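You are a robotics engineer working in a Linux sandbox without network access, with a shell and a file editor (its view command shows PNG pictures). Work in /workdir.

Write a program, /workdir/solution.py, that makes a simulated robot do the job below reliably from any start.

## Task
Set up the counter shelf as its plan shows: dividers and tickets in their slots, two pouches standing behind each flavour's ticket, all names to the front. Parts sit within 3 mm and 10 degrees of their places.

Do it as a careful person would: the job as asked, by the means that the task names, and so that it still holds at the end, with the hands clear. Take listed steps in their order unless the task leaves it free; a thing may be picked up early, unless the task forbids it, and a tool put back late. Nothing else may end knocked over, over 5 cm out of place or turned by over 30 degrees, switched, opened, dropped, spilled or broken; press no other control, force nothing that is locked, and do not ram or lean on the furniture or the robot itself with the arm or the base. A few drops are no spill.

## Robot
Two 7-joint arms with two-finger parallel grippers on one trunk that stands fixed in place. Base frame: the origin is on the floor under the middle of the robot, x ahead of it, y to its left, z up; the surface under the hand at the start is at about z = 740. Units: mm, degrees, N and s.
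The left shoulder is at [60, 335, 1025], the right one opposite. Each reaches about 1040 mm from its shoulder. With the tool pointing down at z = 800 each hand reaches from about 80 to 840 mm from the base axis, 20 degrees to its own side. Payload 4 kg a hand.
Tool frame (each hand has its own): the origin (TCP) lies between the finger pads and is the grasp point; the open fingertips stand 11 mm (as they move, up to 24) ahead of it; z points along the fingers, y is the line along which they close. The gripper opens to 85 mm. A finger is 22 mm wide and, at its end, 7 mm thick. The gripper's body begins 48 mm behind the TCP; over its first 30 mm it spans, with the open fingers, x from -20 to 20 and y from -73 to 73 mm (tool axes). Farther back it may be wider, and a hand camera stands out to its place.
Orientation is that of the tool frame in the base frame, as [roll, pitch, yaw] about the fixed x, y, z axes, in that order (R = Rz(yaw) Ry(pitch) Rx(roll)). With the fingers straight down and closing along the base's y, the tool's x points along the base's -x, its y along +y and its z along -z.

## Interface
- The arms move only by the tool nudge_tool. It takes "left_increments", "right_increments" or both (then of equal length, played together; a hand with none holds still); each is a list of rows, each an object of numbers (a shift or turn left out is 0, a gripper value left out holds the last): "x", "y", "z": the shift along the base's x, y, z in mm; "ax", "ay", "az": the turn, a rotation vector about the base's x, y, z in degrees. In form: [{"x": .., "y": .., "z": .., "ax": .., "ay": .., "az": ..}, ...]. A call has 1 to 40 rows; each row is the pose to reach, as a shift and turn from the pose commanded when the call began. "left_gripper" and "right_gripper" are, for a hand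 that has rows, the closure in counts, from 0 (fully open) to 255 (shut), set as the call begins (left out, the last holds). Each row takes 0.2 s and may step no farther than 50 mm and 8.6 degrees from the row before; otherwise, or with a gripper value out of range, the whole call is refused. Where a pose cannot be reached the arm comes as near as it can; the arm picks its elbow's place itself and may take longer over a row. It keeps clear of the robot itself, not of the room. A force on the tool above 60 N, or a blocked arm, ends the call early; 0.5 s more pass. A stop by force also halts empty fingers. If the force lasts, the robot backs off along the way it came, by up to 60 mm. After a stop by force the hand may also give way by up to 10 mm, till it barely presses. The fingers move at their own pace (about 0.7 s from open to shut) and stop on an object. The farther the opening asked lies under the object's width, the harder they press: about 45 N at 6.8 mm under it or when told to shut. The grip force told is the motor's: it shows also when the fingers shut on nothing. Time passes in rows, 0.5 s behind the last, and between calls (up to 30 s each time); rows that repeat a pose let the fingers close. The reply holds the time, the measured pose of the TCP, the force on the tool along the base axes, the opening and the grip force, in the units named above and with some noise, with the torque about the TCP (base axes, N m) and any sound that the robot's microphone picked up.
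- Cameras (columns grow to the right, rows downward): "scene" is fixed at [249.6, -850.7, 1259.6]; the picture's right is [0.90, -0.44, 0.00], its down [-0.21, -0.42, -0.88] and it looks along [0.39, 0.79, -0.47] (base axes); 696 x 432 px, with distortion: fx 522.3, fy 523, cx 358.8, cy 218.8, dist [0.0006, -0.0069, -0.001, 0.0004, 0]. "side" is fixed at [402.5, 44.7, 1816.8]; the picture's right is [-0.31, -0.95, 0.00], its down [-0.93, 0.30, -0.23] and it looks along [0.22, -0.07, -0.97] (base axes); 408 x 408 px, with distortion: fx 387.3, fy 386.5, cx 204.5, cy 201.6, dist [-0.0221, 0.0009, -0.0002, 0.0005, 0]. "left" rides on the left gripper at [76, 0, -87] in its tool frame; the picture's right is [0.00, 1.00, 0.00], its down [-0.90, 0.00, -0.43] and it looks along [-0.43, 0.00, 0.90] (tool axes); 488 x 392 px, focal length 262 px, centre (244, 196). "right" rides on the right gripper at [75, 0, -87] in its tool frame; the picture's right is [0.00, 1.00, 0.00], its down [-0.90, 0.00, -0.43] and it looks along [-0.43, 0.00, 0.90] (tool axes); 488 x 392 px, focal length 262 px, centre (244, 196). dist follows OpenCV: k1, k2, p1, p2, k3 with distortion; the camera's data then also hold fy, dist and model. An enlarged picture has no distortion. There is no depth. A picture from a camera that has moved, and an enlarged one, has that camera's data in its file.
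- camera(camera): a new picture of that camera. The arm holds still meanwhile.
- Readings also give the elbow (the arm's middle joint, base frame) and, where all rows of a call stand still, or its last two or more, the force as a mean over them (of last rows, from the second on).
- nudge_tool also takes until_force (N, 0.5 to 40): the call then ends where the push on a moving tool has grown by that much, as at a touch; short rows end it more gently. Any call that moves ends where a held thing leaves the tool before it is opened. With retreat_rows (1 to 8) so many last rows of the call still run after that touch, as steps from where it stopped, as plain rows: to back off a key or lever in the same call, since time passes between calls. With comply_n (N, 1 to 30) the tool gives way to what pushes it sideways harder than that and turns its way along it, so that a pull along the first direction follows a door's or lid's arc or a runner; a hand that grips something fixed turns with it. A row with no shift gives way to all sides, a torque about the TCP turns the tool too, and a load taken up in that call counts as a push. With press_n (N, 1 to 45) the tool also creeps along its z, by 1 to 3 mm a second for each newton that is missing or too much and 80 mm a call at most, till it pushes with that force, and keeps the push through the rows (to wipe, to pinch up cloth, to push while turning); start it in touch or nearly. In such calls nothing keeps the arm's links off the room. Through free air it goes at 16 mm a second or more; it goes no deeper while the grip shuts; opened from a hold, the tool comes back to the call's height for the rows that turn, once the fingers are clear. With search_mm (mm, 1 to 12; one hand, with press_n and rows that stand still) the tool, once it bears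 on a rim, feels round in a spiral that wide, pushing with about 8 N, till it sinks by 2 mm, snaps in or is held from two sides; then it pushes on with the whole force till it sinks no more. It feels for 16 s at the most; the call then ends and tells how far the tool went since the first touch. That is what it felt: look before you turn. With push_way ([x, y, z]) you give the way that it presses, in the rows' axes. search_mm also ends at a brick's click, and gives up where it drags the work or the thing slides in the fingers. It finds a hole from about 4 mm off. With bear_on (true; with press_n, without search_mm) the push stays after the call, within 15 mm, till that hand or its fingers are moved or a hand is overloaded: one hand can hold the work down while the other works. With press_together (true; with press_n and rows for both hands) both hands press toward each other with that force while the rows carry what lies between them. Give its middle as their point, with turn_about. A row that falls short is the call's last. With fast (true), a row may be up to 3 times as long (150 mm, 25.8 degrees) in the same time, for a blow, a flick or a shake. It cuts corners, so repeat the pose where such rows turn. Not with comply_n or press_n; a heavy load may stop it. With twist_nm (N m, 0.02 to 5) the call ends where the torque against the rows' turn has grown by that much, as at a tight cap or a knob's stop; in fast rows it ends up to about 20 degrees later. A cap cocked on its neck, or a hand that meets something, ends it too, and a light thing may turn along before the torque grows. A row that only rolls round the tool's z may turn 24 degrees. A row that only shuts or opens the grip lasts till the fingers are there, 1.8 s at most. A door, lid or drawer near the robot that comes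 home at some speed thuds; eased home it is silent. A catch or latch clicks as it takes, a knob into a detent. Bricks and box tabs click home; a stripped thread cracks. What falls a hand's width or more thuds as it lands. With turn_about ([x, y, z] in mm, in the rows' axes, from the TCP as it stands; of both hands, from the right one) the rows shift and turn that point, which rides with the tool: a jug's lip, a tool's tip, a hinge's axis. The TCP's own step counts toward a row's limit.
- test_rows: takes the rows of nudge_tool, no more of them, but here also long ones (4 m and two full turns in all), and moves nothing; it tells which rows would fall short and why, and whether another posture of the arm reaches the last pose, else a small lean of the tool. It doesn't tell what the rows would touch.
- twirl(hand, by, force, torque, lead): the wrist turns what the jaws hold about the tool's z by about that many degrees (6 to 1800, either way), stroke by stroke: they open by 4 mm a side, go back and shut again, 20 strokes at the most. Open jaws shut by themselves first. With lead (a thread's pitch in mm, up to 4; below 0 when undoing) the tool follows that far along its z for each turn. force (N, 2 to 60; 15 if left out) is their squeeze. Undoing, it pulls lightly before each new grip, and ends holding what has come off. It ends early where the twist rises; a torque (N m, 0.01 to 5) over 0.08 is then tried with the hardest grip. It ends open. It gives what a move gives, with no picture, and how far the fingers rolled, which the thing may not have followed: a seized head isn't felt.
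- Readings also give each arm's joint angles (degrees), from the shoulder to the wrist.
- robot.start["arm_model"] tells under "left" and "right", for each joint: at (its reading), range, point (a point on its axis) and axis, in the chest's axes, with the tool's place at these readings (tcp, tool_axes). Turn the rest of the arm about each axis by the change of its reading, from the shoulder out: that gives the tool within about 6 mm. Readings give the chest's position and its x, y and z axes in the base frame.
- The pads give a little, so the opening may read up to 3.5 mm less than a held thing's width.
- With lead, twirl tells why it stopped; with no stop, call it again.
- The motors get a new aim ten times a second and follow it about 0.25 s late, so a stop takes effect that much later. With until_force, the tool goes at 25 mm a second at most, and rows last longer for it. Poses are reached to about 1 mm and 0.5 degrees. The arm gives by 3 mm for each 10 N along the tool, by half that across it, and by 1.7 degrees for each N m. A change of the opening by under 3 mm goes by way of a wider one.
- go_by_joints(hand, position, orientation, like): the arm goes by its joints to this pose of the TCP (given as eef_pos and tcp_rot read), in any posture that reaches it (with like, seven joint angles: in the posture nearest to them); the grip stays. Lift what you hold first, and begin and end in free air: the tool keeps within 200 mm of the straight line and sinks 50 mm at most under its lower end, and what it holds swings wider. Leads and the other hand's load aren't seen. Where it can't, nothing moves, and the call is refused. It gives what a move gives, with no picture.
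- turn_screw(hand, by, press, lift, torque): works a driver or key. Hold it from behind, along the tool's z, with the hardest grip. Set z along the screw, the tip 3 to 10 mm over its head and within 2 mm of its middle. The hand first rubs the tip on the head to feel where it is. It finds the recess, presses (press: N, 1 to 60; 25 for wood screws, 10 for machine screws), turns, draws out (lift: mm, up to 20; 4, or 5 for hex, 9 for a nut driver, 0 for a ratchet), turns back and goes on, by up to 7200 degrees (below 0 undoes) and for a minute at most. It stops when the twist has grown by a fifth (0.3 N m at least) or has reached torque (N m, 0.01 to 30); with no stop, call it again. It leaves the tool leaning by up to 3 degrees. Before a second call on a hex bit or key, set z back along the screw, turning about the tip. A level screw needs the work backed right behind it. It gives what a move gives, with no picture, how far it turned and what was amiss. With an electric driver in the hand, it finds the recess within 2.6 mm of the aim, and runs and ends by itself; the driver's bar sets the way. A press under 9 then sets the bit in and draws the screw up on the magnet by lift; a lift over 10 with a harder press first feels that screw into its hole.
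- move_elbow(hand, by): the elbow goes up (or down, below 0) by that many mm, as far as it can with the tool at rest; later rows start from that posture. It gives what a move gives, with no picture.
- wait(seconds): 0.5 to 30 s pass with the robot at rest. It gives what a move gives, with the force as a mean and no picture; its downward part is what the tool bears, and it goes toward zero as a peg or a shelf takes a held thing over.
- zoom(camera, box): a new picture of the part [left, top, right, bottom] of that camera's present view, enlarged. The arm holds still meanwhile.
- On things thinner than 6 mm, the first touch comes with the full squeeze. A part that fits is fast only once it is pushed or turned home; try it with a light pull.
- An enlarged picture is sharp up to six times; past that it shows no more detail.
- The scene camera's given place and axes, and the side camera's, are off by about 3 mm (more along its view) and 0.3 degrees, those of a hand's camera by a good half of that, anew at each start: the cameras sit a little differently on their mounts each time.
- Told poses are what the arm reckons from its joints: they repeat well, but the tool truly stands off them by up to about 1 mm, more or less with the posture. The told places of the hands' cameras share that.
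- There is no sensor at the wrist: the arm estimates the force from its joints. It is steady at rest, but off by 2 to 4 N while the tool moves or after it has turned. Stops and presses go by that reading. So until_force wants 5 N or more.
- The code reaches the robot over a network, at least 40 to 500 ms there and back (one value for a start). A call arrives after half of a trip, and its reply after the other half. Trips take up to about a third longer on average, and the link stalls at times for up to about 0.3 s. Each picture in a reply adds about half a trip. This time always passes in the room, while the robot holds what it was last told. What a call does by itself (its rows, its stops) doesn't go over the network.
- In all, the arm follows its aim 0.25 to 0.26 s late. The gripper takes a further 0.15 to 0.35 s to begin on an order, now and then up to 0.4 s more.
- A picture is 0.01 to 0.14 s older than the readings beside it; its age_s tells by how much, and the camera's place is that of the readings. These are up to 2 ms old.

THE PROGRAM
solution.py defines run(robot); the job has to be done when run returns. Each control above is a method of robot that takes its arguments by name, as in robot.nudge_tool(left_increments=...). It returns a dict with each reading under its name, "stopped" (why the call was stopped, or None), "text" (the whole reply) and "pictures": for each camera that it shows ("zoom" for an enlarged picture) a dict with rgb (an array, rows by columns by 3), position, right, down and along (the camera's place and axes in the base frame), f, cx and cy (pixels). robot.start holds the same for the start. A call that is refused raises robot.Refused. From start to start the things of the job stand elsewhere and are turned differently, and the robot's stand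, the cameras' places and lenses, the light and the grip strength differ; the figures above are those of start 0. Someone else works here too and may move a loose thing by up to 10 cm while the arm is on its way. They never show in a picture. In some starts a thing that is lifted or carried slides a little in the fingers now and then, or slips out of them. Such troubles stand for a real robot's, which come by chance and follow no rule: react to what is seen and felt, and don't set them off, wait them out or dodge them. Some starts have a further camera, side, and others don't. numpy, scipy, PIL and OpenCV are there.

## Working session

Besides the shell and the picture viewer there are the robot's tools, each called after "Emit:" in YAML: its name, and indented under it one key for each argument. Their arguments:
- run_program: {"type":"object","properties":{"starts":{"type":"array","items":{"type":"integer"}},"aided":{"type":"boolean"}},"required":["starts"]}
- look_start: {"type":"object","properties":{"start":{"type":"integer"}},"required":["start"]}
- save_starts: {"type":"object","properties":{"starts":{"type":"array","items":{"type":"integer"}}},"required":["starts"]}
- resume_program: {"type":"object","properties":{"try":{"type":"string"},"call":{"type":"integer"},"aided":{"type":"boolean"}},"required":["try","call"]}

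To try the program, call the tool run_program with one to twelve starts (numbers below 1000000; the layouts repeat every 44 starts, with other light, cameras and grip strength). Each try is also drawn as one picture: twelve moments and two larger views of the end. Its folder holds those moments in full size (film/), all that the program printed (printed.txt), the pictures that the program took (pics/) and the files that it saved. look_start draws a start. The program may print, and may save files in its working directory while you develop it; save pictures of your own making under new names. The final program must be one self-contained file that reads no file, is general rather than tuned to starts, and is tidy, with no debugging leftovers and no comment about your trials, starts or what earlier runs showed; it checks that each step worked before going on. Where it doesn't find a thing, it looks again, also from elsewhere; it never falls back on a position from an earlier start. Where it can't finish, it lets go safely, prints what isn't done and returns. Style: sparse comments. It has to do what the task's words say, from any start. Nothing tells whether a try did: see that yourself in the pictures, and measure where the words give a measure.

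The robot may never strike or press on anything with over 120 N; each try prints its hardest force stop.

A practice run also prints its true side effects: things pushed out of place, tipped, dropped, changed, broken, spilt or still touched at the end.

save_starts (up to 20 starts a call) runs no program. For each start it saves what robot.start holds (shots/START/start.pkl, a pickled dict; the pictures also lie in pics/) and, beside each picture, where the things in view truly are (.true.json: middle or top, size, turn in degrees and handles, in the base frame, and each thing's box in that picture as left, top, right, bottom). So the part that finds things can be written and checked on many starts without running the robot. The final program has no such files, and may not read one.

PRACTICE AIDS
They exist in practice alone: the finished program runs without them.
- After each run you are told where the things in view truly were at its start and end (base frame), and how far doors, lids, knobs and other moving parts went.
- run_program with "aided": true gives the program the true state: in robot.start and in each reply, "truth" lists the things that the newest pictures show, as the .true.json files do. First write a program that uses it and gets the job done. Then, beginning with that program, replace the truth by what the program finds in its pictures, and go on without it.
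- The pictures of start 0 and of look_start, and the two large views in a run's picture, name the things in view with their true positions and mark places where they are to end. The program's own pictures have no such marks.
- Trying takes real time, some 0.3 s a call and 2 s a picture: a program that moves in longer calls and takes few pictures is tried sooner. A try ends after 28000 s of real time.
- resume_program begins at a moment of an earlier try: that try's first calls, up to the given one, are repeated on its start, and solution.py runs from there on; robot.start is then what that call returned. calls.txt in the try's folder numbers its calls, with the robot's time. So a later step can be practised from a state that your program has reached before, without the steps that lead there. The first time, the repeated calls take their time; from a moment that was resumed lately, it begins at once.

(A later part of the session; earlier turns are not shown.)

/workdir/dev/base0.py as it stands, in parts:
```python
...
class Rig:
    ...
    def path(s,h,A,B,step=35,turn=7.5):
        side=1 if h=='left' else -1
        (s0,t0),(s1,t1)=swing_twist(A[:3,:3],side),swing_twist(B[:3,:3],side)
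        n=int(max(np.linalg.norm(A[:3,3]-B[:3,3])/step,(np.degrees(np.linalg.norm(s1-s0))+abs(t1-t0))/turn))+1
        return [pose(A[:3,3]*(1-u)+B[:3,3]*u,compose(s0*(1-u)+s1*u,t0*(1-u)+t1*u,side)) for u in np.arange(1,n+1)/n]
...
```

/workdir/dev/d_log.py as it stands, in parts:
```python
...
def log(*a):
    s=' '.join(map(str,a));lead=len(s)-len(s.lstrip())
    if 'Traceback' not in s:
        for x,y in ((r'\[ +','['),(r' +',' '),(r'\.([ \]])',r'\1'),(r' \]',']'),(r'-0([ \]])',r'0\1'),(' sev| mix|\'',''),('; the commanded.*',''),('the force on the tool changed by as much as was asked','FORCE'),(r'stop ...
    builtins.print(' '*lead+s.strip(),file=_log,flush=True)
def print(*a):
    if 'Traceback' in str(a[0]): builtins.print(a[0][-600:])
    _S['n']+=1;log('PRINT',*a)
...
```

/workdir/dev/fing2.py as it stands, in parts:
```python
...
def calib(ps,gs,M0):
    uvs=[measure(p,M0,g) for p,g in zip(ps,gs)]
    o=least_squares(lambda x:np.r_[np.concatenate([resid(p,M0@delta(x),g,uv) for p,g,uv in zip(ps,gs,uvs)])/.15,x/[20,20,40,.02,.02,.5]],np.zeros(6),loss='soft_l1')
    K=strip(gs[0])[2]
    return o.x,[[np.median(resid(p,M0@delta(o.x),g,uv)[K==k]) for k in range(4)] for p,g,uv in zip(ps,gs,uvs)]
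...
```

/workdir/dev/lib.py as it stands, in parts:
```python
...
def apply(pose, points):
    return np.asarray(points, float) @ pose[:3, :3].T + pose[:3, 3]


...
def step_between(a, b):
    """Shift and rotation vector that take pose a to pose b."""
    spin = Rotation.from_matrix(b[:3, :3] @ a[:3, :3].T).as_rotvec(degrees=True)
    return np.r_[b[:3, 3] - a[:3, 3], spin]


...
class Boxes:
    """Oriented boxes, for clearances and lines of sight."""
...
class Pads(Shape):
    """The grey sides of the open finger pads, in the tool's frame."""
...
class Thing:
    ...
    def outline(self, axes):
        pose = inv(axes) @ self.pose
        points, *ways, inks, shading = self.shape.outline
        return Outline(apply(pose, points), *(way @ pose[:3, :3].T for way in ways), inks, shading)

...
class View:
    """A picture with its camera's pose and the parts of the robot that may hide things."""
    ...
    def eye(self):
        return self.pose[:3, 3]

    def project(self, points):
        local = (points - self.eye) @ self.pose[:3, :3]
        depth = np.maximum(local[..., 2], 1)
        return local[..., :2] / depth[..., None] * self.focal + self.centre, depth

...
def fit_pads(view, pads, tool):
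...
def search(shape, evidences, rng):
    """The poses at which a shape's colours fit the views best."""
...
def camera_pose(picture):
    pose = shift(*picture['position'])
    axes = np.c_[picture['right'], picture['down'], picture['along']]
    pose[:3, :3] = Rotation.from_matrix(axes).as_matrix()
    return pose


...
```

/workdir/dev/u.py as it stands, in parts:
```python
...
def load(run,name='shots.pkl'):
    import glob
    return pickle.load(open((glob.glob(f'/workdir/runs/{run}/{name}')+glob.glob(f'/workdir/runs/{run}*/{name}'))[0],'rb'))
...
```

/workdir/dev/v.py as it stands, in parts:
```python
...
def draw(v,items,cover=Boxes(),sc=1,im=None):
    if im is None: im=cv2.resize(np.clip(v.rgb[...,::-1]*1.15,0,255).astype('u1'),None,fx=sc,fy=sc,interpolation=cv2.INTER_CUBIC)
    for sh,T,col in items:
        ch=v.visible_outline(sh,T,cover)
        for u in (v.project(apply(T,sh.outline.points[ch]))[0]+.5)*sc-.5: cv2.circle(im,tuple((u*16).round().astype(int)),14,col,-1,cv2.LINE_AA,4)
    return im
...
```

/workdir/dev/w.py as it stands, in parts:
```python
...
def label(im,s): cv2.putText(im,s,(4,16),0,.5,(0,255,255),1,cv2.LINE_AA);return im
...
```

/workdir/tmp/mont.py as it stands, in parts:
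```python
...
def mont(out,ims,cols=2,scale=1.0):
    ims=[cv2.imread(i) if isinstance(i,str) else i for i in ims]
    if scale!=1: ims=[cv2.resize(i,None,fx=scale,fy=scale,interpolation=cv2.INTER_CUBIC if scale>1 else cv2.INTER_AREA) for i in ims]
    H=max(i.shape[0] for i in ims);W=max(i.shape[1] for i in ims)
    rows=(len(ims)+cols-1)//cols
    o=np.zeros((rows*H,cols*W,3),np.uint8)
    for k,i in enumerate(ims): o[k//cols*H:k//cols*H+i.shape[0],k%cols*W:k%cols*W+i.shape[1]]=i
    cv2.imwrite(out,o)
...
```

```bash
cd /workdir/dev; cat t45.py; cat t43.py; grep -h "LOAD" /workdir/runs/019_start24/log.txt | wc -l; cat > anch.py <<'EOF'
import sys,re,numpy as np
np.set_printoptions(precision=1,suppress=True)
for run in sys.argv[1:]:
    A={'l':[],'r':[]};E={'l':[],'r':[]};h=None
    for l in open(f'/workdir/runs/{run}/log.txt'):
        m=re.match(r'CARRY (.*?) ([lr]) w',l)
        if m: h=m[2];nm=m[1]
        m=re.search(r'LOAD.*ERR \[([^]]*)\].*anchor \[([^]]*)\]',l)
        if m:
            A[h].append(list(map(float,m[2].split())))
            if 'pouch' not in nm: E[h].append(list(map(float,m[1].split())))
    print(run,*[f'{h} anchor {np.median(A[h],0)} err {np.median(E[h],0)}' for h in 'lr' if E[h]])
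EOF
python3 anch.py $(ls /workdir/runs | grep -E '^01[59]')
```

```text
# survey replay: RUN:first:last ; glance replay: RUN:i
from w import *
for a in sys.argv[1:]:
    n,*I=a.split(':');R=Rec(n);I=list(map(int,I));i=I[0];c=R.counter(i);t0=time.time()
    before={t:t.pose for t in c.fixtures+c.loose};print('==',a,'missing',[t.name for t in c.missing()])
    def av(k): a=FArm(R,k);return c.anchor(a,a.look())
    if len(I)==2:
        V=[av(k) for k in range(*I) if R.S[k]['f']>263];c.take_stock(V,4,True);m=I[1]-i
    else:
        watched=c.fixtures[1:]+c.unplaced();m=2
        ev=c.evidences([av(i),av(i+1)],[t for t in c.known() if t not in watched]);c.confirm(watched,ev,10)
    for t,b in before.items():
        if t.pose is not b: print('  ',t.name,'LOST' if t.pose is None else (apply(inv(c.frame.pose),t.middle()).round(),t.pose[2,:3],R.err(i,t,n=m)[0]))
    print('  missing',[t.name for t in c.missing()],round(time.time()-t0))
# replay + draw
from w import *
ims=[]
for a in sys.argv[1:]:
  n,*I=a.split(':');R=Rec(n)
  for i in map(int,I):
    c=R.counter(i);t=c.loose[R.S[i]['tag'][1]];arm=R.arms(i)
    try: c.look_at(t,arm) if R.S[i]['tag'][0]=='at' else c.look_at_load(arm)
    except Setback as e: print(e);continue
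    e,T=R.err(i,t);print(n,i,e,T and (T['yaw'],T['tilt']),t.pose[2,:3])
    for v in (arm.v,arm.other.v): ims.append(label(draw(v,[(t.shape,t.pose,(0,255,0))],c.boxes(t),1,np.clip(255*(v.rgb[...,::-1]/200)**.75,0,255).astype('u1').copy()),'%s %d'%(n,v.index)))
mont('/workdir/tmp/a.png',ims,4)
98
015_start10
015_start11 l anchor [0.  0.7 0.1] err [-1.   0.4  0. ] r anchor [0.9 0.4 0.2] err [ 3.   1.9 -2.5]
015_start12 l anchor [-0.2  0.2  0.3] err [0.1 0.8 0.2] r anchor [0.2 1.  0. ] err [0.7 0.5 0.2]
015_start13 l anchor [-0.2  0.   0. ] err [-0.4  0.2 -0.2] r anchor [-0.2  0.5  0.3] err [-1.1  0.3  0.8]
015_start14 l anchor [0.1 0.  0. ] err [-0.5  0.8 -0.2] r anchor [ 0.1 -0.4  0. ] err [ 0.8  0.1 -0.5]
015_start15 l anchor [-1.   0.   0.1] err [ 1.2 -0.3  0. ] r anchor [-0.4  0.5  0. ] err [-0.1 -0.3  0.2]
015_start16 l anchor [0. 0. 0.] err [0.3 0.  0.2] r anchor [0. 0. 0.] err [-0.3  0.2  0. ]
015_start17 l anchor [ 0.2 -0.1  0.5] err [0.5 0.1 0.4] r anchor [ 0.  -0.6  0. ] err [-0.4  0.1  0.1]
015_start18
015_start19
015_start20 l anchor [-0.4  0.2  0. ] err [0.2 0.8 0.3] r anchor [0.2 0.3 0.2] err [-0.2  0.6  0.1]
015_start21 l anchor [-0.5  0.   0.2] err [2.4 0.2 4. ] r anchor [0.  0.  0.6] err [-0.8 -0.1  1. ]
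019_start10 l anchor [0.  0.1 0.3] err [ 0.5 -0.2 -0.1] r anchor [-1.3 -0.1  0. ] err [-0.4 -0.6  1.1]
019_start18 l anchor [-0.3  0.2 -0.4] err [ 0.3 -0.1 -0.3] r anchor [-0.5  0.  -0.4] err [-0.6 -0.3  0.3]
019_start19 l anchor [-1.   0.3  0.5] err [-0.6  0.6 -0.8] r anchor [0. 0. 0.] err [-0.5 -0.5  0.6]
019_start22 l anchor [0.6 0.3 0.3] err [0.6 0.2 0. ] r anchor [ 0.9 -0.3  0.1] err [ 3.5  1.4 -1.1]
019_start23 l anchor [-0.1  0.  -0.2] err [ 0.  -0.3  0. ] r anchor [-0.1 -0.4  0.1] err [-0.8 -0.8  1.3]
019_start24 l anchor [-0.2 -0.7 -0.1] err [ 0.   0.2 -0.1] r anchor [-2.3 -0.3 -0.2] err [-2.4 -2.   3.5]
019_start25 l anchor [-0.9  0.   0. ] err [ 0.9 -0.7  0.1] r anchor [ 0.  -0.3  0. ] err [ 0.4  0.3 -0.3]
019_start26 l anchor [-0.2  0.   0. ] err [ 0.1 -0.3 -0.3] r anchor [-0.1  0.   0.2] err [-1.4 -0.7  0.9]
```

```bash
cd /workdir/dev; python3 t43.py 019_start24:142:144:146:148; grep -E "CARRY|LOAD| AT " /workdir/runs/019_start24/log.txt | head -42 | cut -c1-140
```

```text
019_start24 142 [-2.17 -1.62  1.96] (-90.0, 0) [-0. -0.  1.]
019_start24 144 [-2.34 -2.7   2.99] (-90.0, 1) [-0.  0.  1.]
019_start24 146 [-5.15 -2.22  4.57] (-90.0, 0) [-0.02  0.    1.  ]
019_start24 148 [-5.62 -2.32  5.78] (-90.0, 1) [-0. -0.  1.]
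CARRY divider l w3 [0 0 -100] to [-90 9 32] $0.7
 AT 30 [-23.3 -153.7 26] ERR [-1.3 0.3 0] y-89 t0/0 e0.85 c0.27 a0.34 o0.0
  LOAD 32 [-89.7 8.3 135.3] ERR [-0.7 0.3 -0.7] y-90 t0/0 change [0.1 0.3 0 0 0.1 0.1] anchor [-0.4 -0.4 -0.2]
  LOAD 34 [-90 6.2 51.4] ERR [0 0.2 -0.6] y-90 t0/0 change [0.1 0.1 0 0 0 0] anchor [-0.7 -0.9 -0.5]
  LOAD 36 [-90 10.3 31.1] ERR [0 0.3 -0.9] y-90 t0/0 change [1.1 0 0.4 0 -0.2 0] anchor [-1.1 -0.8 -0.4]
 AT 38 [-89.9 9 32] ERR [0.1 -1 0] y-90 t0/0 e0.79 c-0.21 a0.34 o0.0
CARRY divider r w3 [0 0 -100] to [0 9 32] $0.5
 AT 42 [14.1 -152.9 26] ERR [0.1 0.1 0] y-89 t0/0 e0.93 c0.85 a0.34 o0.0
  LOAD 44 [-0.8 8.5 137.1] ERR [-2.8 -1.5 2.1] y-90 t0/0 change [0.7 0 -2 0 0.2 0] anchor [-1.7 0.8 -0.4]
  LOAD 46 [0.5 6.1 51.9] ERR [-1.5 -1.9 1.9] y-90 t0/0 change [0.1 0 -0.1 0 0 0] anchor [-2.1 0.3 -0.2]
  LOAD 48 [-0.9 8.6 33.3] ERR [-0.9 -1.4 1.3] y-90 t0/0 change [0 0 0 0 0 0] anchor [-2 0.2 -0.5]
 AT 50 [0.1 9 32] ERR [0.1 -1 0] y-90 t0/0 e0.86 c-0.08 a0.31 o0.0
CARRY divider r w3 [0 0 -100] to [90 9 32] $0.6
 AT 54 [52 -151.9 26] ERR [1 0.1 0] y-89 t0/0 e0.93 c0.93 a0.35 o0.0
  LOAD 56 [90.2 8.6 135.8] ERR [-0.8 -0.4 0.8] y-90 t0/0 change [0.8 0.3 -1.3 -0.1 -0.3 0.4] anchor [-1.4 0.5 0]
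  LOAD 58 [90.1 5.9 51.8] ERR [-0.9 -1.1 0.8] y-90 t1/0 change [0.1 0.1 -0.1 0 0 0] anchor [-1.9 0.3 -0.3]
  LOAD 60 [88.7 8.6 32.6] ERR [-1.3 -1.4 0.6] y-90 t0/0 change [0.1 0.1 -0.2 0 0 0] anchor [-2.2 0.8 -0.8]
 AT 62 [90.1 9 32] ERR [0.1 -1 0] y-90 t0/0 e0.80 c0.01 a0.34 o0.0
CARRY aloo ticket l w3 [0 0 -100] to [-135 -56 32] $0.8
 AT 66 [129.8 -173.5 26] ERR [-1.2 0.5 0] y-89 t0/0 e0.92 c0.62 a0.15 o0.0
  LOAD 68 [-134.3 -56.7 96.5] ERR [-0.3 0.3 -0.5] y-90 t0/0 change [0 0 0.1 0 0 0] anchor [-0.5 -0.7 -0.3]
  LOAD 70 [-135 -56.2 52] ERR [-1 -0.2 0] y-90 t0/0 change [0 0.1 0 0 0 0] anchor [-0.8 -0.6 -0.2]
  LOAD 72 [-134.9 -56 31.9] ERR [-0.9 0 -0.1] y-90 t0/0 change [0.1 -0.1 0 0 0 0] anchor [-0.8 -0.7 -0.2]
 AT 74 [-135 -56 32] ERR [0 0 0] y-90 t0/0 e0.94 c0.87 a0.16 o0.0
CARRY ratlami ticket r w3 [0 0 -100] to [-45 -56 32] $0.7
 AT 78 [-95.9 -177.1 26] ERR [3.1 2.9 0] y-89 t0/0 e0.68 c0.43 a0.14 o0.0
  LOAD 80 [-51.4 -59 101.3] up [5 0 100] ERR [-3.4 -2 4.3] y-90 t1/3 change [9.1 0.1 -5 -0.1 -2.5 0.1] anchor [-3.2 -1.8 -0.4]
  LOAD 82 [-44.7 -56 51.7] ERR [-2.7 -2 4.7] y-90 t2/0 change [0.1 0.3 -0.1 0 0.1 0.1] anchor [-3.5 -2.1 -0.4]
  LOAD 84 [-43.9 -54.8 47.9] up [3 0 100] ERR [-1.9 -1.8 2.9] y-90 t1/2 change [-0.9 0.4 0.8 -0.1 -1.6 0.4] anchor [-3.3 -1.8 -0.5]
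  LOAD 86 [-44.4 -56.3 52.1] ERR [-1.4 -1.3 3.1] y-89 t3/0 change [0.1 0.3 0.2 0 0 0.1] anchor [-3.4 -2.2 -0.5]
  LOAD 88 [-45.3 -56.9 36.7] ERR [-1.3 -0.9 2.7] y-89 t3/0 change [-0.1 0.2 0 0 0 0.1] anchor [-3.5 -1.9 -0.6]
  LOAD 90 [-44.1 -55.2 51.8] ERR [-1.1 -1.2 2.8] y-89 t3/0 change [0 0 0.2 0 -0.1 0] anchor [-3.5 -2.1 -0.4]
  LOAD 92 [-46.4 -56.9 36.3] ERR [-1.4 -0.9 3.3] y-89 t3/0 change [-0.1 0.1 0 0 0 0] anchor [-3.6 -1.8 -0.5]
 AT 94 [-45 -56 32] ERR [-1 0 0] y-89 t0/0 e0.92 c0.85 a0.18 o0.0
CARRY gathiya ticket r w3 [0 0 -100] to [45 -56 32] $0.7
 AT 98 [129.8 -125.9 26] ERR [-0.2 -0.9 0] y-89 t0/0 e0.94 c0.77 a0.15 o0.0
  LOAD 100 [44.7 -58.3 100.7] up [5 1 100] ERR [-2.3 -1.3 2.7] y-90 t0/3 change [2.8 0.4 -4 -0.2 -2.7 0.4] anchor [-3.2 -1.8 -0.4]
  LOAD 102 [45.1 -56.1 51.8] ERR [-1.9 -2.1 3.8] y-89 t3/0 change [0.1 0.4 -0.1 0 0 0.1] anchor [-3.4 -1.9 -0.5]
  LOAD 104 [44.3 -56.9 36.5] ERR [-1.7 -1.9 3.5] y-90 t2/0 change [0.1 0.1 0 0 0 0] anchor [-3.6 -2 -0.4]
 AT 106 [45 -55.8 32] ERR [-1 -0.8 0] y-90 t0/0 e0.93 c0.78 a0.17 o0.0
CARRY pudina ticket r w3 [0 0 -100] to [135 -56 32] $0.7
 AT 110 [-100.8 -131.2 26] ERR [-0.8 -0.2 0] y-88 t0/0 e0.79 c0.30 a0.17 o0.0
```

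View /workdir/tmp/a.png

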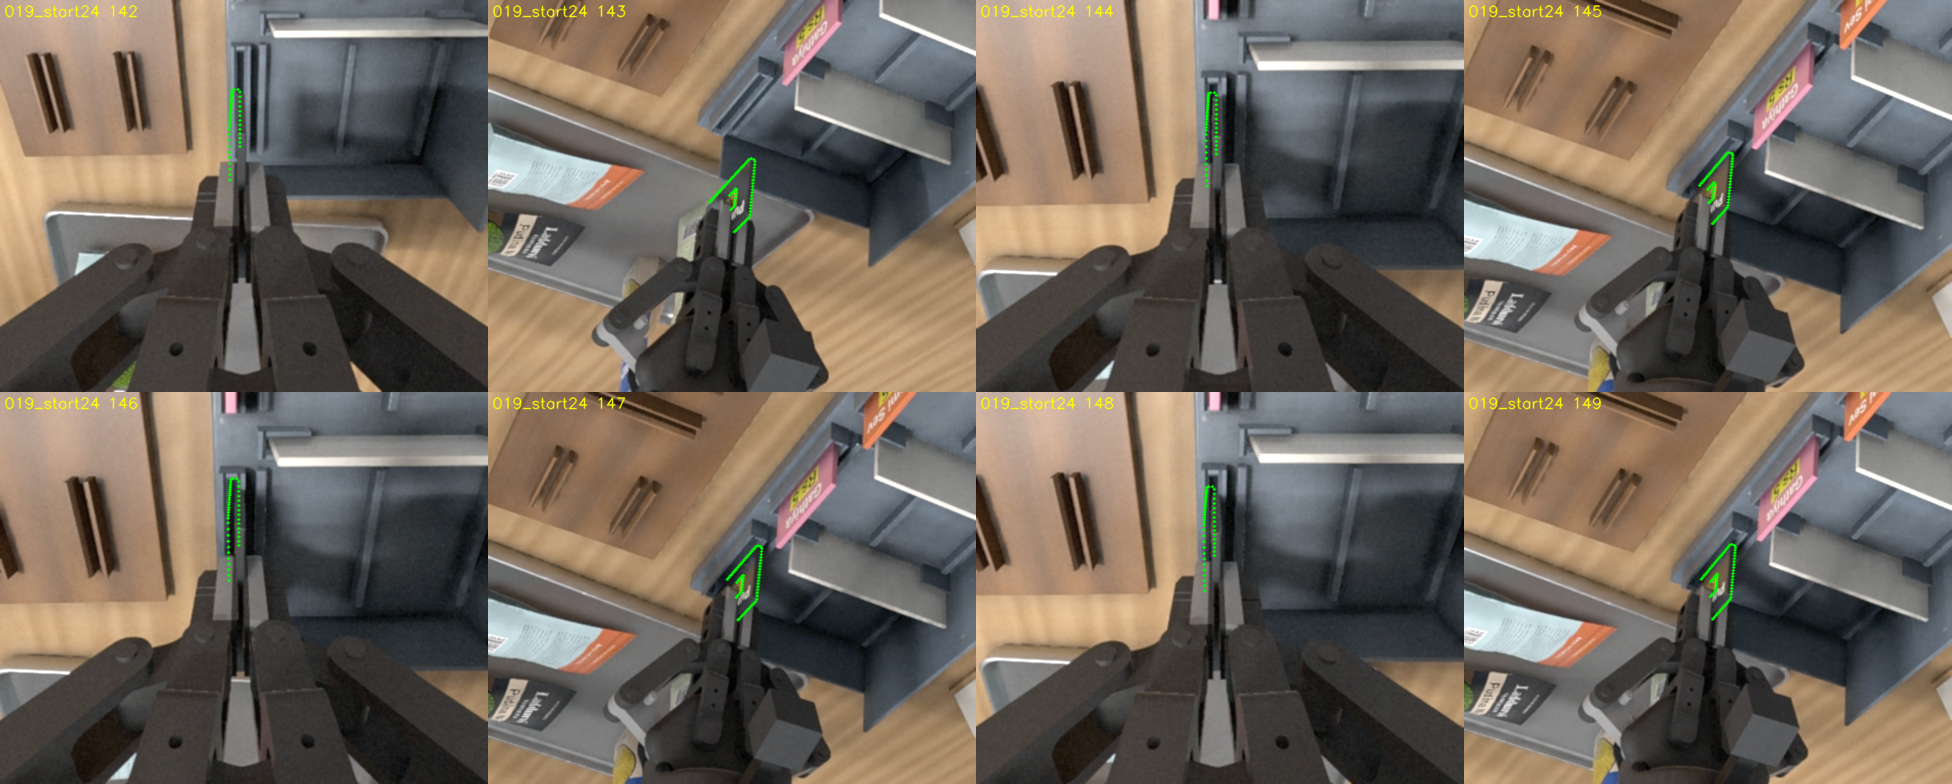

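```bash
cd /workdir/dev; cat u.py | head -30; cat > t71.py <<'EOF'
# collect the calibration pictures
from w import *
import pickle,os
D={}
for n in sorted(os.listdir('/workdir/runs')):
    if n<'011' or not os.path.exists(f'/workdir/runs/{n}/shots.pkl'): continue
    try: st,S=load(n)
    except Exception as e: print(n,e);continue
    if len(S)>1 and S[0]['f']>263 and S[0]['clock']<5: D[n]=(S[:4],{k:st['pictures'][k] for k in('left','right')})
pickle.dump(D,open('/workdir/tmp/calib.pkl','wb'));print(len(D),list(D))
EOF
python3 t71.py
cat > t72.py <<'EOF'
from w import *
import pickle
D=pickle.load(open('/workdir/tmp/calib.pkl','rb'));pads=Pads();ims=[]
for n,(S,_) in D.items():
  if len(sys.argv)>1 and not any(a in n for a in sys.argv[1:]): continue
  out=[]
  for p in S[:2]:
    p=dict(p);p['rgb']=cv2.imdecode(p['png'],1);v=View(p,camera_pose(p),np.float32(1),Boxes());tool=p['T'][p['cam']]
    f=fit_pads(v,pads,tool);out.append('%s %.2f %s'%(p['cam'][0],f.support,step_between(np.eye(4),inv(v.pose)@tool@inv(f.pose)@v.pose)[[0,1,2,5]].round(1)))
    ims.append(label(draw(v,[(pads,f.pose,(0,255,0))],Boxes(),1,np.clip(255*(v.rgb[...,::-1]/200)**.75,0,255).astype('u1').copy()),n+p['cam'])[:300])
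  print(n,*out)
if len(sys.argv)>1: mont('/workdir/tmp/a.png',ims,4)
EOF
python3 t72.py; python3 t72.py 019_start24 019_start22 015_start11 015_start21 >/dev/null
```

```text
import sys,pickle,cv2,numpy as np
sys.path.insert(0,'/workdir/tmp')
from mont import mont
def load(run,name='shots.pkl'):
    import glob
    return pickle.load(open((glob.glob(f'/workdir/runs/{run}/{name}')+glob.glob(f'/workdir/runs/{run}*/{name}'))[0],'rb'))
def bgr(p): return np.ascontiguousarray(p['rgb'][...,::-1])
def proj(p,P):
    q=(np.asarray(P,float)-p['position'])@np.c_[p['right'],p['down'],p['along']]
    return q[...,:2]/q[...,2:]*p['f']+[p['cx'],p['cy']]
def ortho(p,o,a,b,ra,rb,s,grid=10,gain=1.0):
    A,B=np.meshgrid(np.arange(ra[0],ra[1],1/s),np.arange(rb[0],rb[1],1/s))
    uv=(proj(p,np.array(o)+A[...,None]*np.array(a)+B[...,None]*np.array(b))-.5).astype('f')
    im=cv2.remap(bgr(p),uv[...,0],uv[...,1],cv2.INTER_CUBIC); im=np.clip(im*gain,0,255).astype(np.uint8)
    if grid:
        for x in range(int(np.ceil(ra[0]/grid))*grid,int(ra[1]),grid):
            cv2.putText(im,str(x),(int((x-ra[0])*s)-8,12),0,.38,(0,255,255))
            for y in range(int(np.ceil(rb[0]/grid))*grid,int(rb[1]),grid):
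                cv2.drawMarker(im,(int((x-ra[0])*s),int((y-rb[0])*s)),(0,0,255),0,5)
        for y in range(int(np.ceil(rb[0]/grid))*grid,int(rb[1]),grid): cv2.putText(im,str(y),(0,int((y-rb[0])*s)+4),0,.38,(0,255,255))
    return im
40 ['011_start0', '011_start1', '011_start2', '011_start3', '011_start4', '011_start5', '011_start6', '011_start7', '011_start8', '011_start9', '012_start0', '012_start1', '012_start2', '012_start3', '012_start4', '012_start5', '012_start6', '012_start8', '013_start1', '013_start6', '014_start10', '014_start11', '014_start6', '015_start11', '015_start12', '015_start13', '015_start14', '015_start15', '015_start16', '015_start17', '015_start20', '015_start21', '019_start10', '019_start18', '019_start19', '019_start22', '019_start23', '019_start24', '019_start25', '019_start26']
011_start0 l 0.98 [-0.1  2.2  0.6 -0.1] r 0.98 [-1.9 -0.1  2.4 -0.2]
011_start1 l 0.97 [1.  1.3 0.2 0. ] r 0.93 [-1.   0.7 -1.3 -0.1]
011_start2 l 0.99 [ 0.7 -0.8  0.7  0.1] r 0.97 [-0.7  0.2 -1.2  0. ]
011_start3 l 0.90 [0.  0.5 1.4 0. ] r 0.95 [ 0.6 -0.1 -0.6  0.1]
011_start4 l 0.96 [0.3 1.5 3.6 0.1] r 0.98 [ 2.4 -1.  -3.5 -0.1]
011_start5 l 0.98 [-0.7 -0.2  0.3 -0. ] r 0.94 [ 0.6  1.5 -4.2 -0.1]
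011_start6 l 0.94 [ 0.9  0.3  3.8 -0.3] r 0.98 [ 0.6 -0.7  1.5 -0.1]
011_start7 l 0.97 [ 0.8 -2.  -1.2  0. ] r 0.91 [-0.5  0.7 -3.3 -0.1]
011_start8 l 0.98 [ 1.1 -0.4 -1.5 -0.2] r 0.93 [ 0.1  1.2 -4.9  0. ]
011_start9 l 0.99 [ 1.5 -2.2 -0.5  0. ] r 0.88 [ 0.8  0.4 -3.1 -0. ]
012_start0 l 0.98 [-0.1  2.2  0.6 -0.1] r 0.99 [-1.9 -0.1  2.4 -0.2]
012_start1 l 0.97 [1.  1.4 0.2 0. ] r 0.93 [-1.   0.7 -1.3 -0.1]
012_start2 l 0.99 [ 0.7 -0.7  0.7  0.1] r 0.97 [-0.7  0.2 -1.2  0. ]
012_start3 l 0.89 [0.  0.5 1.5 0. ] r 0.95 [ 0.6 -0.1 -0.6  0.1]
012_start4 l 0.96 [0.3 1.5 3.6 0.1] r 0.98 [ 2.4 -1.  -3.5 -0.1]
012_start5 l 0.99 [-0.6 -0.1  0.1  0.1] r 0.94 [ 0.6  1.5 -4.2 -0.1]
012_start6 l 0.94 [ 0.9  0.3  3.8 -0.3] r 0.98 [ 0.6 -0.7  1.5 -0.1]
012_start8 l 0.98 [ 1.1 -0.4 -1.5 -0.2] r 0.95 [-0.1  1.1 -4.7 -0.2]
013_start1 l 0.97 [1.  1.3 0.2 0. ] r 0.93 [-1.1  0.7 -1.3 -0.1]
013_start6 l 0.95 [ 0.9  0.3  3.8 -0.3] r 0.98 [ 0.6 -0.7  1.5 -0.1]
014_start10 l 0.97 [-1.4 -1.4 -1.7 -0.1] r 0.87 [ 0.3  1.1 -4.8 -0.1]
014_start11 l 0.97 [-1.2  1.8  2.3 -0.1] r 0.98 [-0.4  1.5 -2.6 -0. ]
014_start6 l 0.94 [ 0.9  0.3  3.8 -0.3] r 0.98 [ 0.6 -0.7  1.5 -0.1]
015_start11 l 0.97 [-1.2  1.8  2.3 -0.1] r 0.98 [-0.4  1.5 -2.6 -0. ]
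015_start12 l 0.99 [-2.  -1.5 -3.1  0.2] r 0.98 [ 1.   0.6 -0.6 -0.1]
015_start13 l 0.98 [ 0.7  0.6 -0.1  0.2] r 0.98 [ 1.5  0.8 -0.   0.1]
015_start14 l 0.98 [-0.6  1.8  1.7  0.1] r 0.98 [ 0.5  0.6 -0.1 -0.2]
015_start15 l 0.97 [ 1.5 -1.   4.4  0.2] r 0.98 [-0.4 -0.   0.5  0.2]
015_start16 l 0.98 [ 0.2 -0.7 -1.4 -0.2] r 0.97 [-0.5  2.6  2.6 -0.2]
015_start17 l 0.98 [ 0.1 -0.4 -2.   0. ] r 0.94 [-2.6  0.8  0.8 -0.2]
015_start20 l 0.99 [ 0.2 -0.1  1.4 -0.2] r 0.98 [-1.7 -0.5  0.3  0.1]
015_start21 l 0.90 [ 0.8  0.2 -2.5 -0. ] r 0.90 [-0.4 -1.5 -0.1  0. ]
019_start10 l 0.97 [-1.5 -1.4 -1.8 -0.1] r 0.88 [ 0.3  1.1 -4.8 -0.1]
019_start18 l 0.98 [ 0.  -1.1 -2.8  0.1] r 0.98 [-0.5  0.8 -4.3  0. ]
019_start19 l 0.99 [-0.2 -0.9  2.  -0.1] r 0.98 [ 0.5  0.5 -0.9  0.1]
019_start22 l 0.99 [ 0.7  0.9  1.  -0.2] r 0.99 [-1.8  2.9 -0.4  0.1]
019_start23 l 0.98 [ 0.2 -1.3  1.5  0. ] r 0.98 [-2.3 -1.5 -0.1 -0. ]
019_start24 l 0.98 [ 0.7  0.3  2.4 -0.1] r 0.83 [ 1.2 -0.8 -2.9  0. ]
019_start25 l 0.98 [-1.8 -0.2 -0.4 -0.2] r 0.88 [-1.1 -1.1 -3.   0. ]
019_start26 l 0.98 [1.3 0.2 3.4 0.1] r 0.95 [ 1.2 -1.5  2.6 -0.1]
```

View /workdir/tmp/a.png

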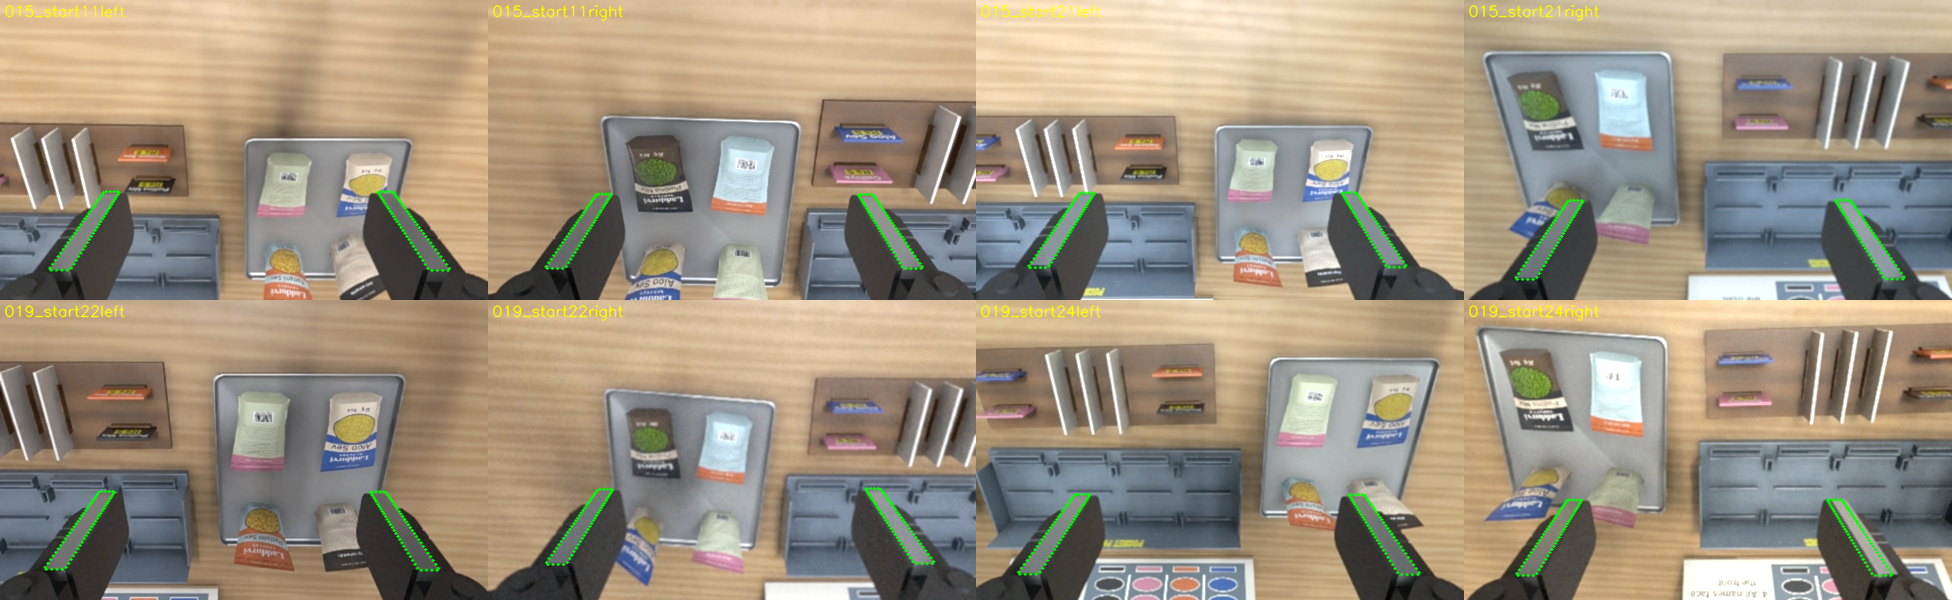

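```bash
cd /workdir/dev; cat > t73.py <<'EOF'
from w import *
import pickle
D=pickle.load(open('/workdir/tmp/calib.pkl','rb'));pads=Pads();ims=[]
for a in sys.argv[1:]:
    n,k=a.split(':');p=dict(D[n][0][int(k)]);p['rgb']=cv2.imdecode(p['png'],1);v=View(p,camera_pose(p),np.float32(1),Boxes());tool=p['T'][p['cam']]
    f=fit_pads(v,pads,tool)
    for s in(-1,1):
        c=v.project(apply(f.pose,(11,s*47,-11)))[0].round().astype(int);o=np.maximum(c-55,0)
        im=cv2.resize(np.clip(255*(p['rgb'][o[1]:o[1]+110,o[0]:o[0]+110,::-1]/200)**.75,0,255).astype('u1'),(385,385),interpolation=cv2.INTER_CUBIC)
        for u in (v.project(apply(f.pose,pads.outline.points[::2]))[0]-o+.5)*3.5-.5: cv2.circle(im,tuple((u*16).round().astype(int)),14,(0,255,0),-1,cv2.LINE_AA,4)
        ims.append(label(im,a))
mont('/workdir/tmp/a.png',ims,4)
EOF
python3 t73.py 019_start24:1 019_start10:1 019_start25:1 015_start21:0 019_start22:1 011_start9:1
```

```text
(no output)
```

View /workdir/tmp/a.png

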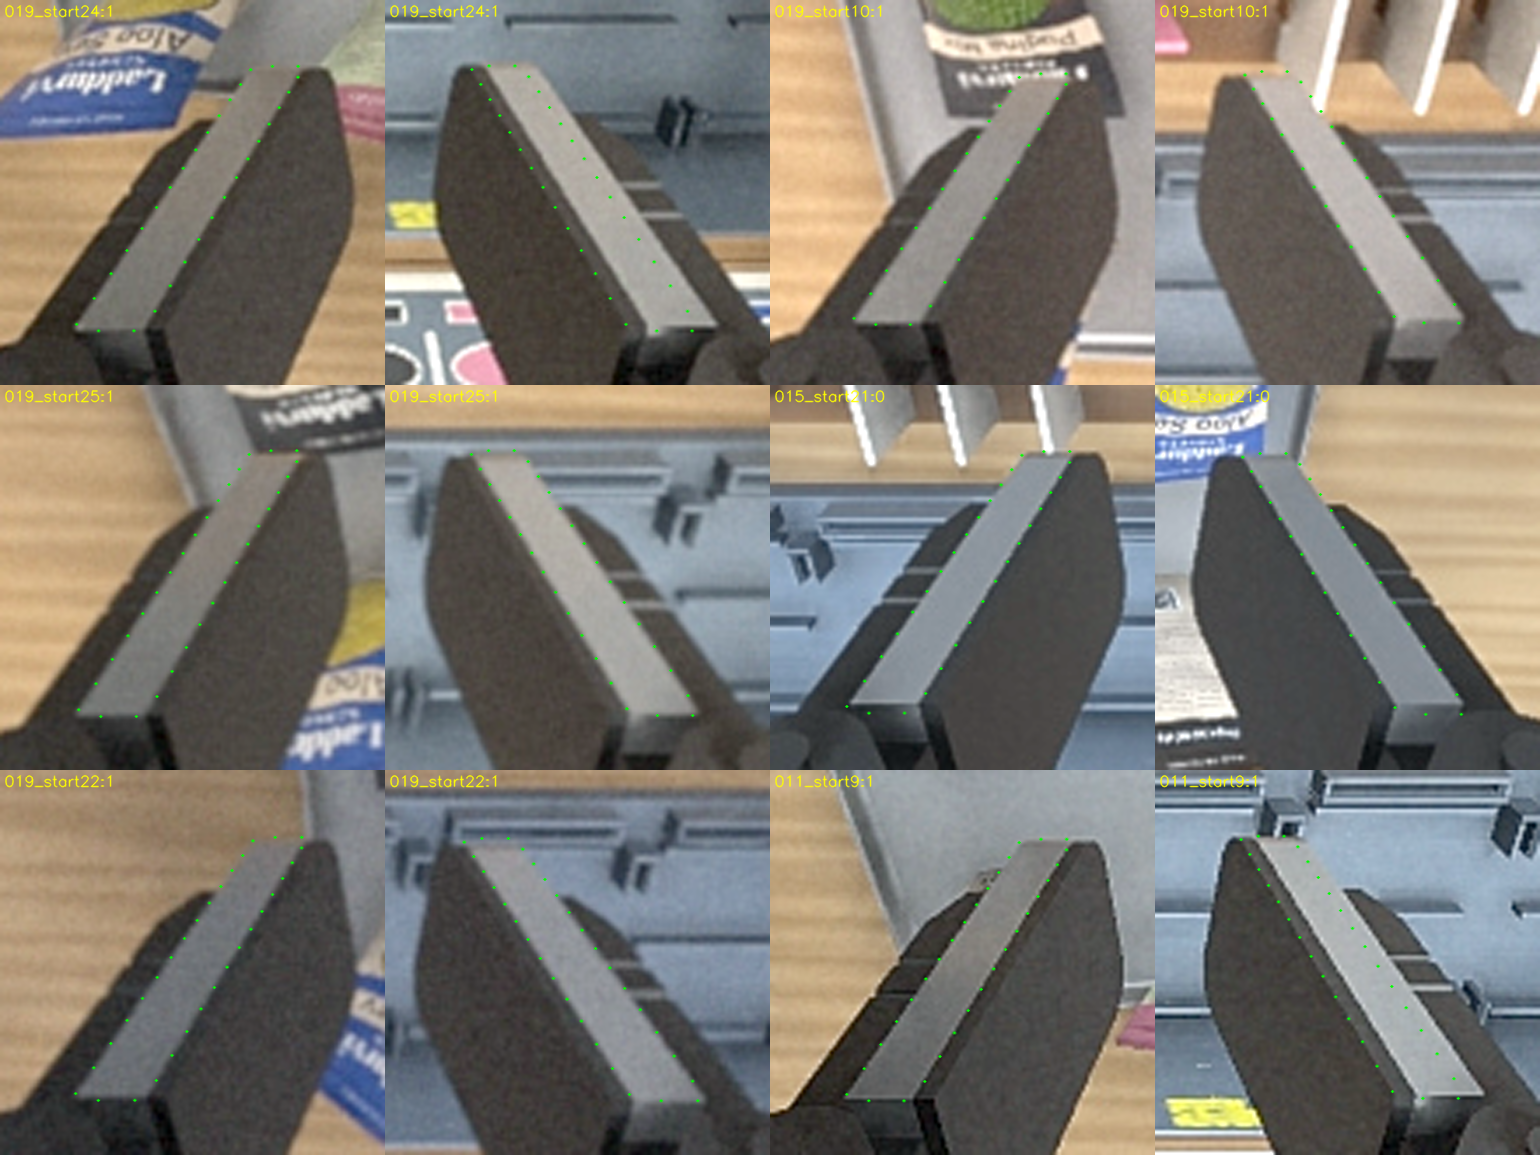

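```bash
cd /workdir/dev; cp -r /workdir/dev /workdir/dev_old8; grep -n pad colours.txt; cat ed.py; grep -E "CARRY|LOAD| AT " /workdir/runs/019_start22/log.txt | sed -n 25,52p | cut -c1-140;  python3 t43.py 019_start22:102:104:106:108
```

```text
18:    'pad': (4.50, 0.02, 0.02, 0.30, 0.08, 0.08),
def sub(f,a,b,n=1):
    s=open('/workdir/dev/'+f).read()
    assert s.count(a)>=1 and (n==0 or s.count(a)==n),(f,a,s.count(a))
    open('/workdir/dev/'+f,'w').write(s.replace(a,b))
def cut(f,a,b,new):
    """replace from the start of a up to the start of b (None: the end)"""
    s=open('/workdir/dev/'+f).read()
    assert s.count(a)==1,(f,a,s.count(a))
    i=s.index(a); j=len(s) if b is None else s.index(b,i+1)
    open('/workdir/dev/'+f,'w').write(s[:i]+new+s[j:])
CARRY ratlami ticket l w3 [0 0 -100] to [-45 -56 32] $0.7
 AT 78 [-120.6 -174.4 26] ERR [1.4 -0.4 0] y-90 t0/0 e0.93 c0.78 a0.13 o0.0
  LOAD 80 [-44.5 -55.7 98.2] ERR [0.5 0.3 0.2] y-90 t0/0 change [-0.1 0.5 0.1 0 -0.1 0.1] anchor [0.6 -0.4 0.6]
  LOAD 82 [-45 -56.2 52.1] ERR [1 0.8 0.1] y-90 t0/0 change [0 0.1 -0.1 0 0 0] anchor [0.6 -0.3 0.3]
  LOAD 84 [-44.9 -56.2 32.3] ERR [1.1 -0.2 0.3] y-90 t0/0 change [0.1 -0.2 -0.1 0 0 -0.1] anchor [0.3 -0.4 0.3]
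 AT 86 [-45 -56 32] ERR [1 0 0] y-90 t0/0 e0.94 c0.81 a0.16 o0.0
CARRY gathiya ticket r w3 [0 0 -100] to [45 -56 32] $0.7
 AT 90 [109.3 -125.4 26] ERR [1.3 0.6 0] y-90 t0/0 e0.97 c0.79 a0.15 o0.0
  LOAD 92 [45.7 -55.4 97.3] ERR [0.7 1.6 -0.7] y-90 t0/0 change [-0.1 -0.4 0.2 0.1 0 -0.1] anchor [1.1 -0.2 0.3]
  LOAD 94 [45.2 -56.3 51.3] ERR [1.2 0.7 -0.7] y-91 t0/0 change [-0.1 -0.3 -0.2 0 0 -0.1] anchor [1.2 -0.2 0.2]
  LOAD 96 [44.5 -55.6 31.7] ERR [0.5 0.4 -0.3] y-91 t0/0 change [0 -0.3 0 0 0 -0.1] anchor [1.1 -0.1 0.2]
 AT 98 [45 -55.9 32] ERR [1 0.1 0] y-91 t0/0 e0.94 c0.84 a0.16 o0.0
CARRY pudina ticket r w3 [0 0 -100] to [135 -56 32] $0.7
 AT 102 [-120.3 -125.9 26] ERR [0.7 0.1 0] y-90 t0/0 e0.83 c0.37 a0.17 o0.0
  LOAD 104 [139.4 -55 95.1] up [2 0 100] ERR [4.4 2 -1.9] y-90 t0/1 change [-3 -0.1 2.4 0 -0.9 -0.1] anchor [1 -0.1 0.1]
  LOAD 106 [134.5 -57.2 52.2] ERR [3.5 1.8 -1.8] y-90 t1/0 change [0 -0.1 0 0 0 0] anchor [0.8 0.1 0.1]
  LOAD 108 [134.6 -55.4 41.7] ERR [3.6 1.6 -1.3] y-91 t1/0 change [0 0 0 0 0 0] anchor [0.8 0 0.3]
  LOAD 110 [135.6 -57.3 51.4] ERR [4.6 1.7 -1.6] y-90 t0/0 change [0 0 0 0 0 0] anchor [0.7 -0.1 0.2]
  LOAD 112 [135.8 -55.7 41.9] ERR [4.8 1.3 -1.1] y-90 t1/0 change [0 0 0 0 0 0] anchor [0.8 -0.1 0.1]
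  LOAD 114 [134.5 -56.4 52] ERR [4.5 1.6 -1] y-91 t1/0 change [0 -0.1 0 0 0 0] anchor [1 -0.2 0.1]
  LOAD 116 [133.7 -57 42.5] ERR [4.7 2 -1.5] y-91 t1/0 change [0 0 0 0 0 0] anchor [0.9 -0.2 0.2]
  LOAD 118 [135.1 -56.9 51.9] ERR [4.1 2.1 -1.1] y-90 t1/0 change [0 -0.1 0.1 0 0 0] anchor [0.9 -0.2 0.2]
  LOAD 120 [135.4 -54.4 41.4] ERR [3.4 1.6 -1.6] y-90 t1/1 change [0 0 0 0 0 0] anchor [1 -0.1 0.4]
  LOAD 122 [135.3 -56.6 52] ERR [4.3 1.4 -2] y-91 t1/0 change [0 0 0 0 0 0] anchor [0.8 -0.1 0.1]
  LOAD 124 [136.5 -57.3 42.4] ERR [4.5 1.7 -1.6] y-91 t0/0 change [0 0 0 0 0 0] anchor [1.2 -0.4 0.1]
  LOAD 126 [134.9 -56.1 51.8] ERR [3.9 1.9 -2.2] y-90 t1/0 change [0 0 -0.1 0 0 0] anchor [0.9 -0.2 0.1]
  LOAD 128 [134.1 -53.7 41.8] ERR [4.1 1.3 -2.2] y-90 t1/0 change [0 0 0 0 0 0] anchor [1.2 -0.3 0]
CARRY pudina ticket r w3 [-1 0 -100] to [-119 -175 26] $1.7
019_start22 102 [0.71 0.16 0.  ] (-90.0, 0) [-0.  0.  1.]
019_start22 104 [ 4.6   2.03 -1.8 ] (-90.0, 0) [0.02 0.   1.  ]
019_start22 106 [ 3.5   1.84 -1.79] (-90.0, 1) [-0.  0.  1.]
019_start22 108 [ 3.64  1.64 -1.29] (-91.0, 1) [-0. -0.  1.]
```

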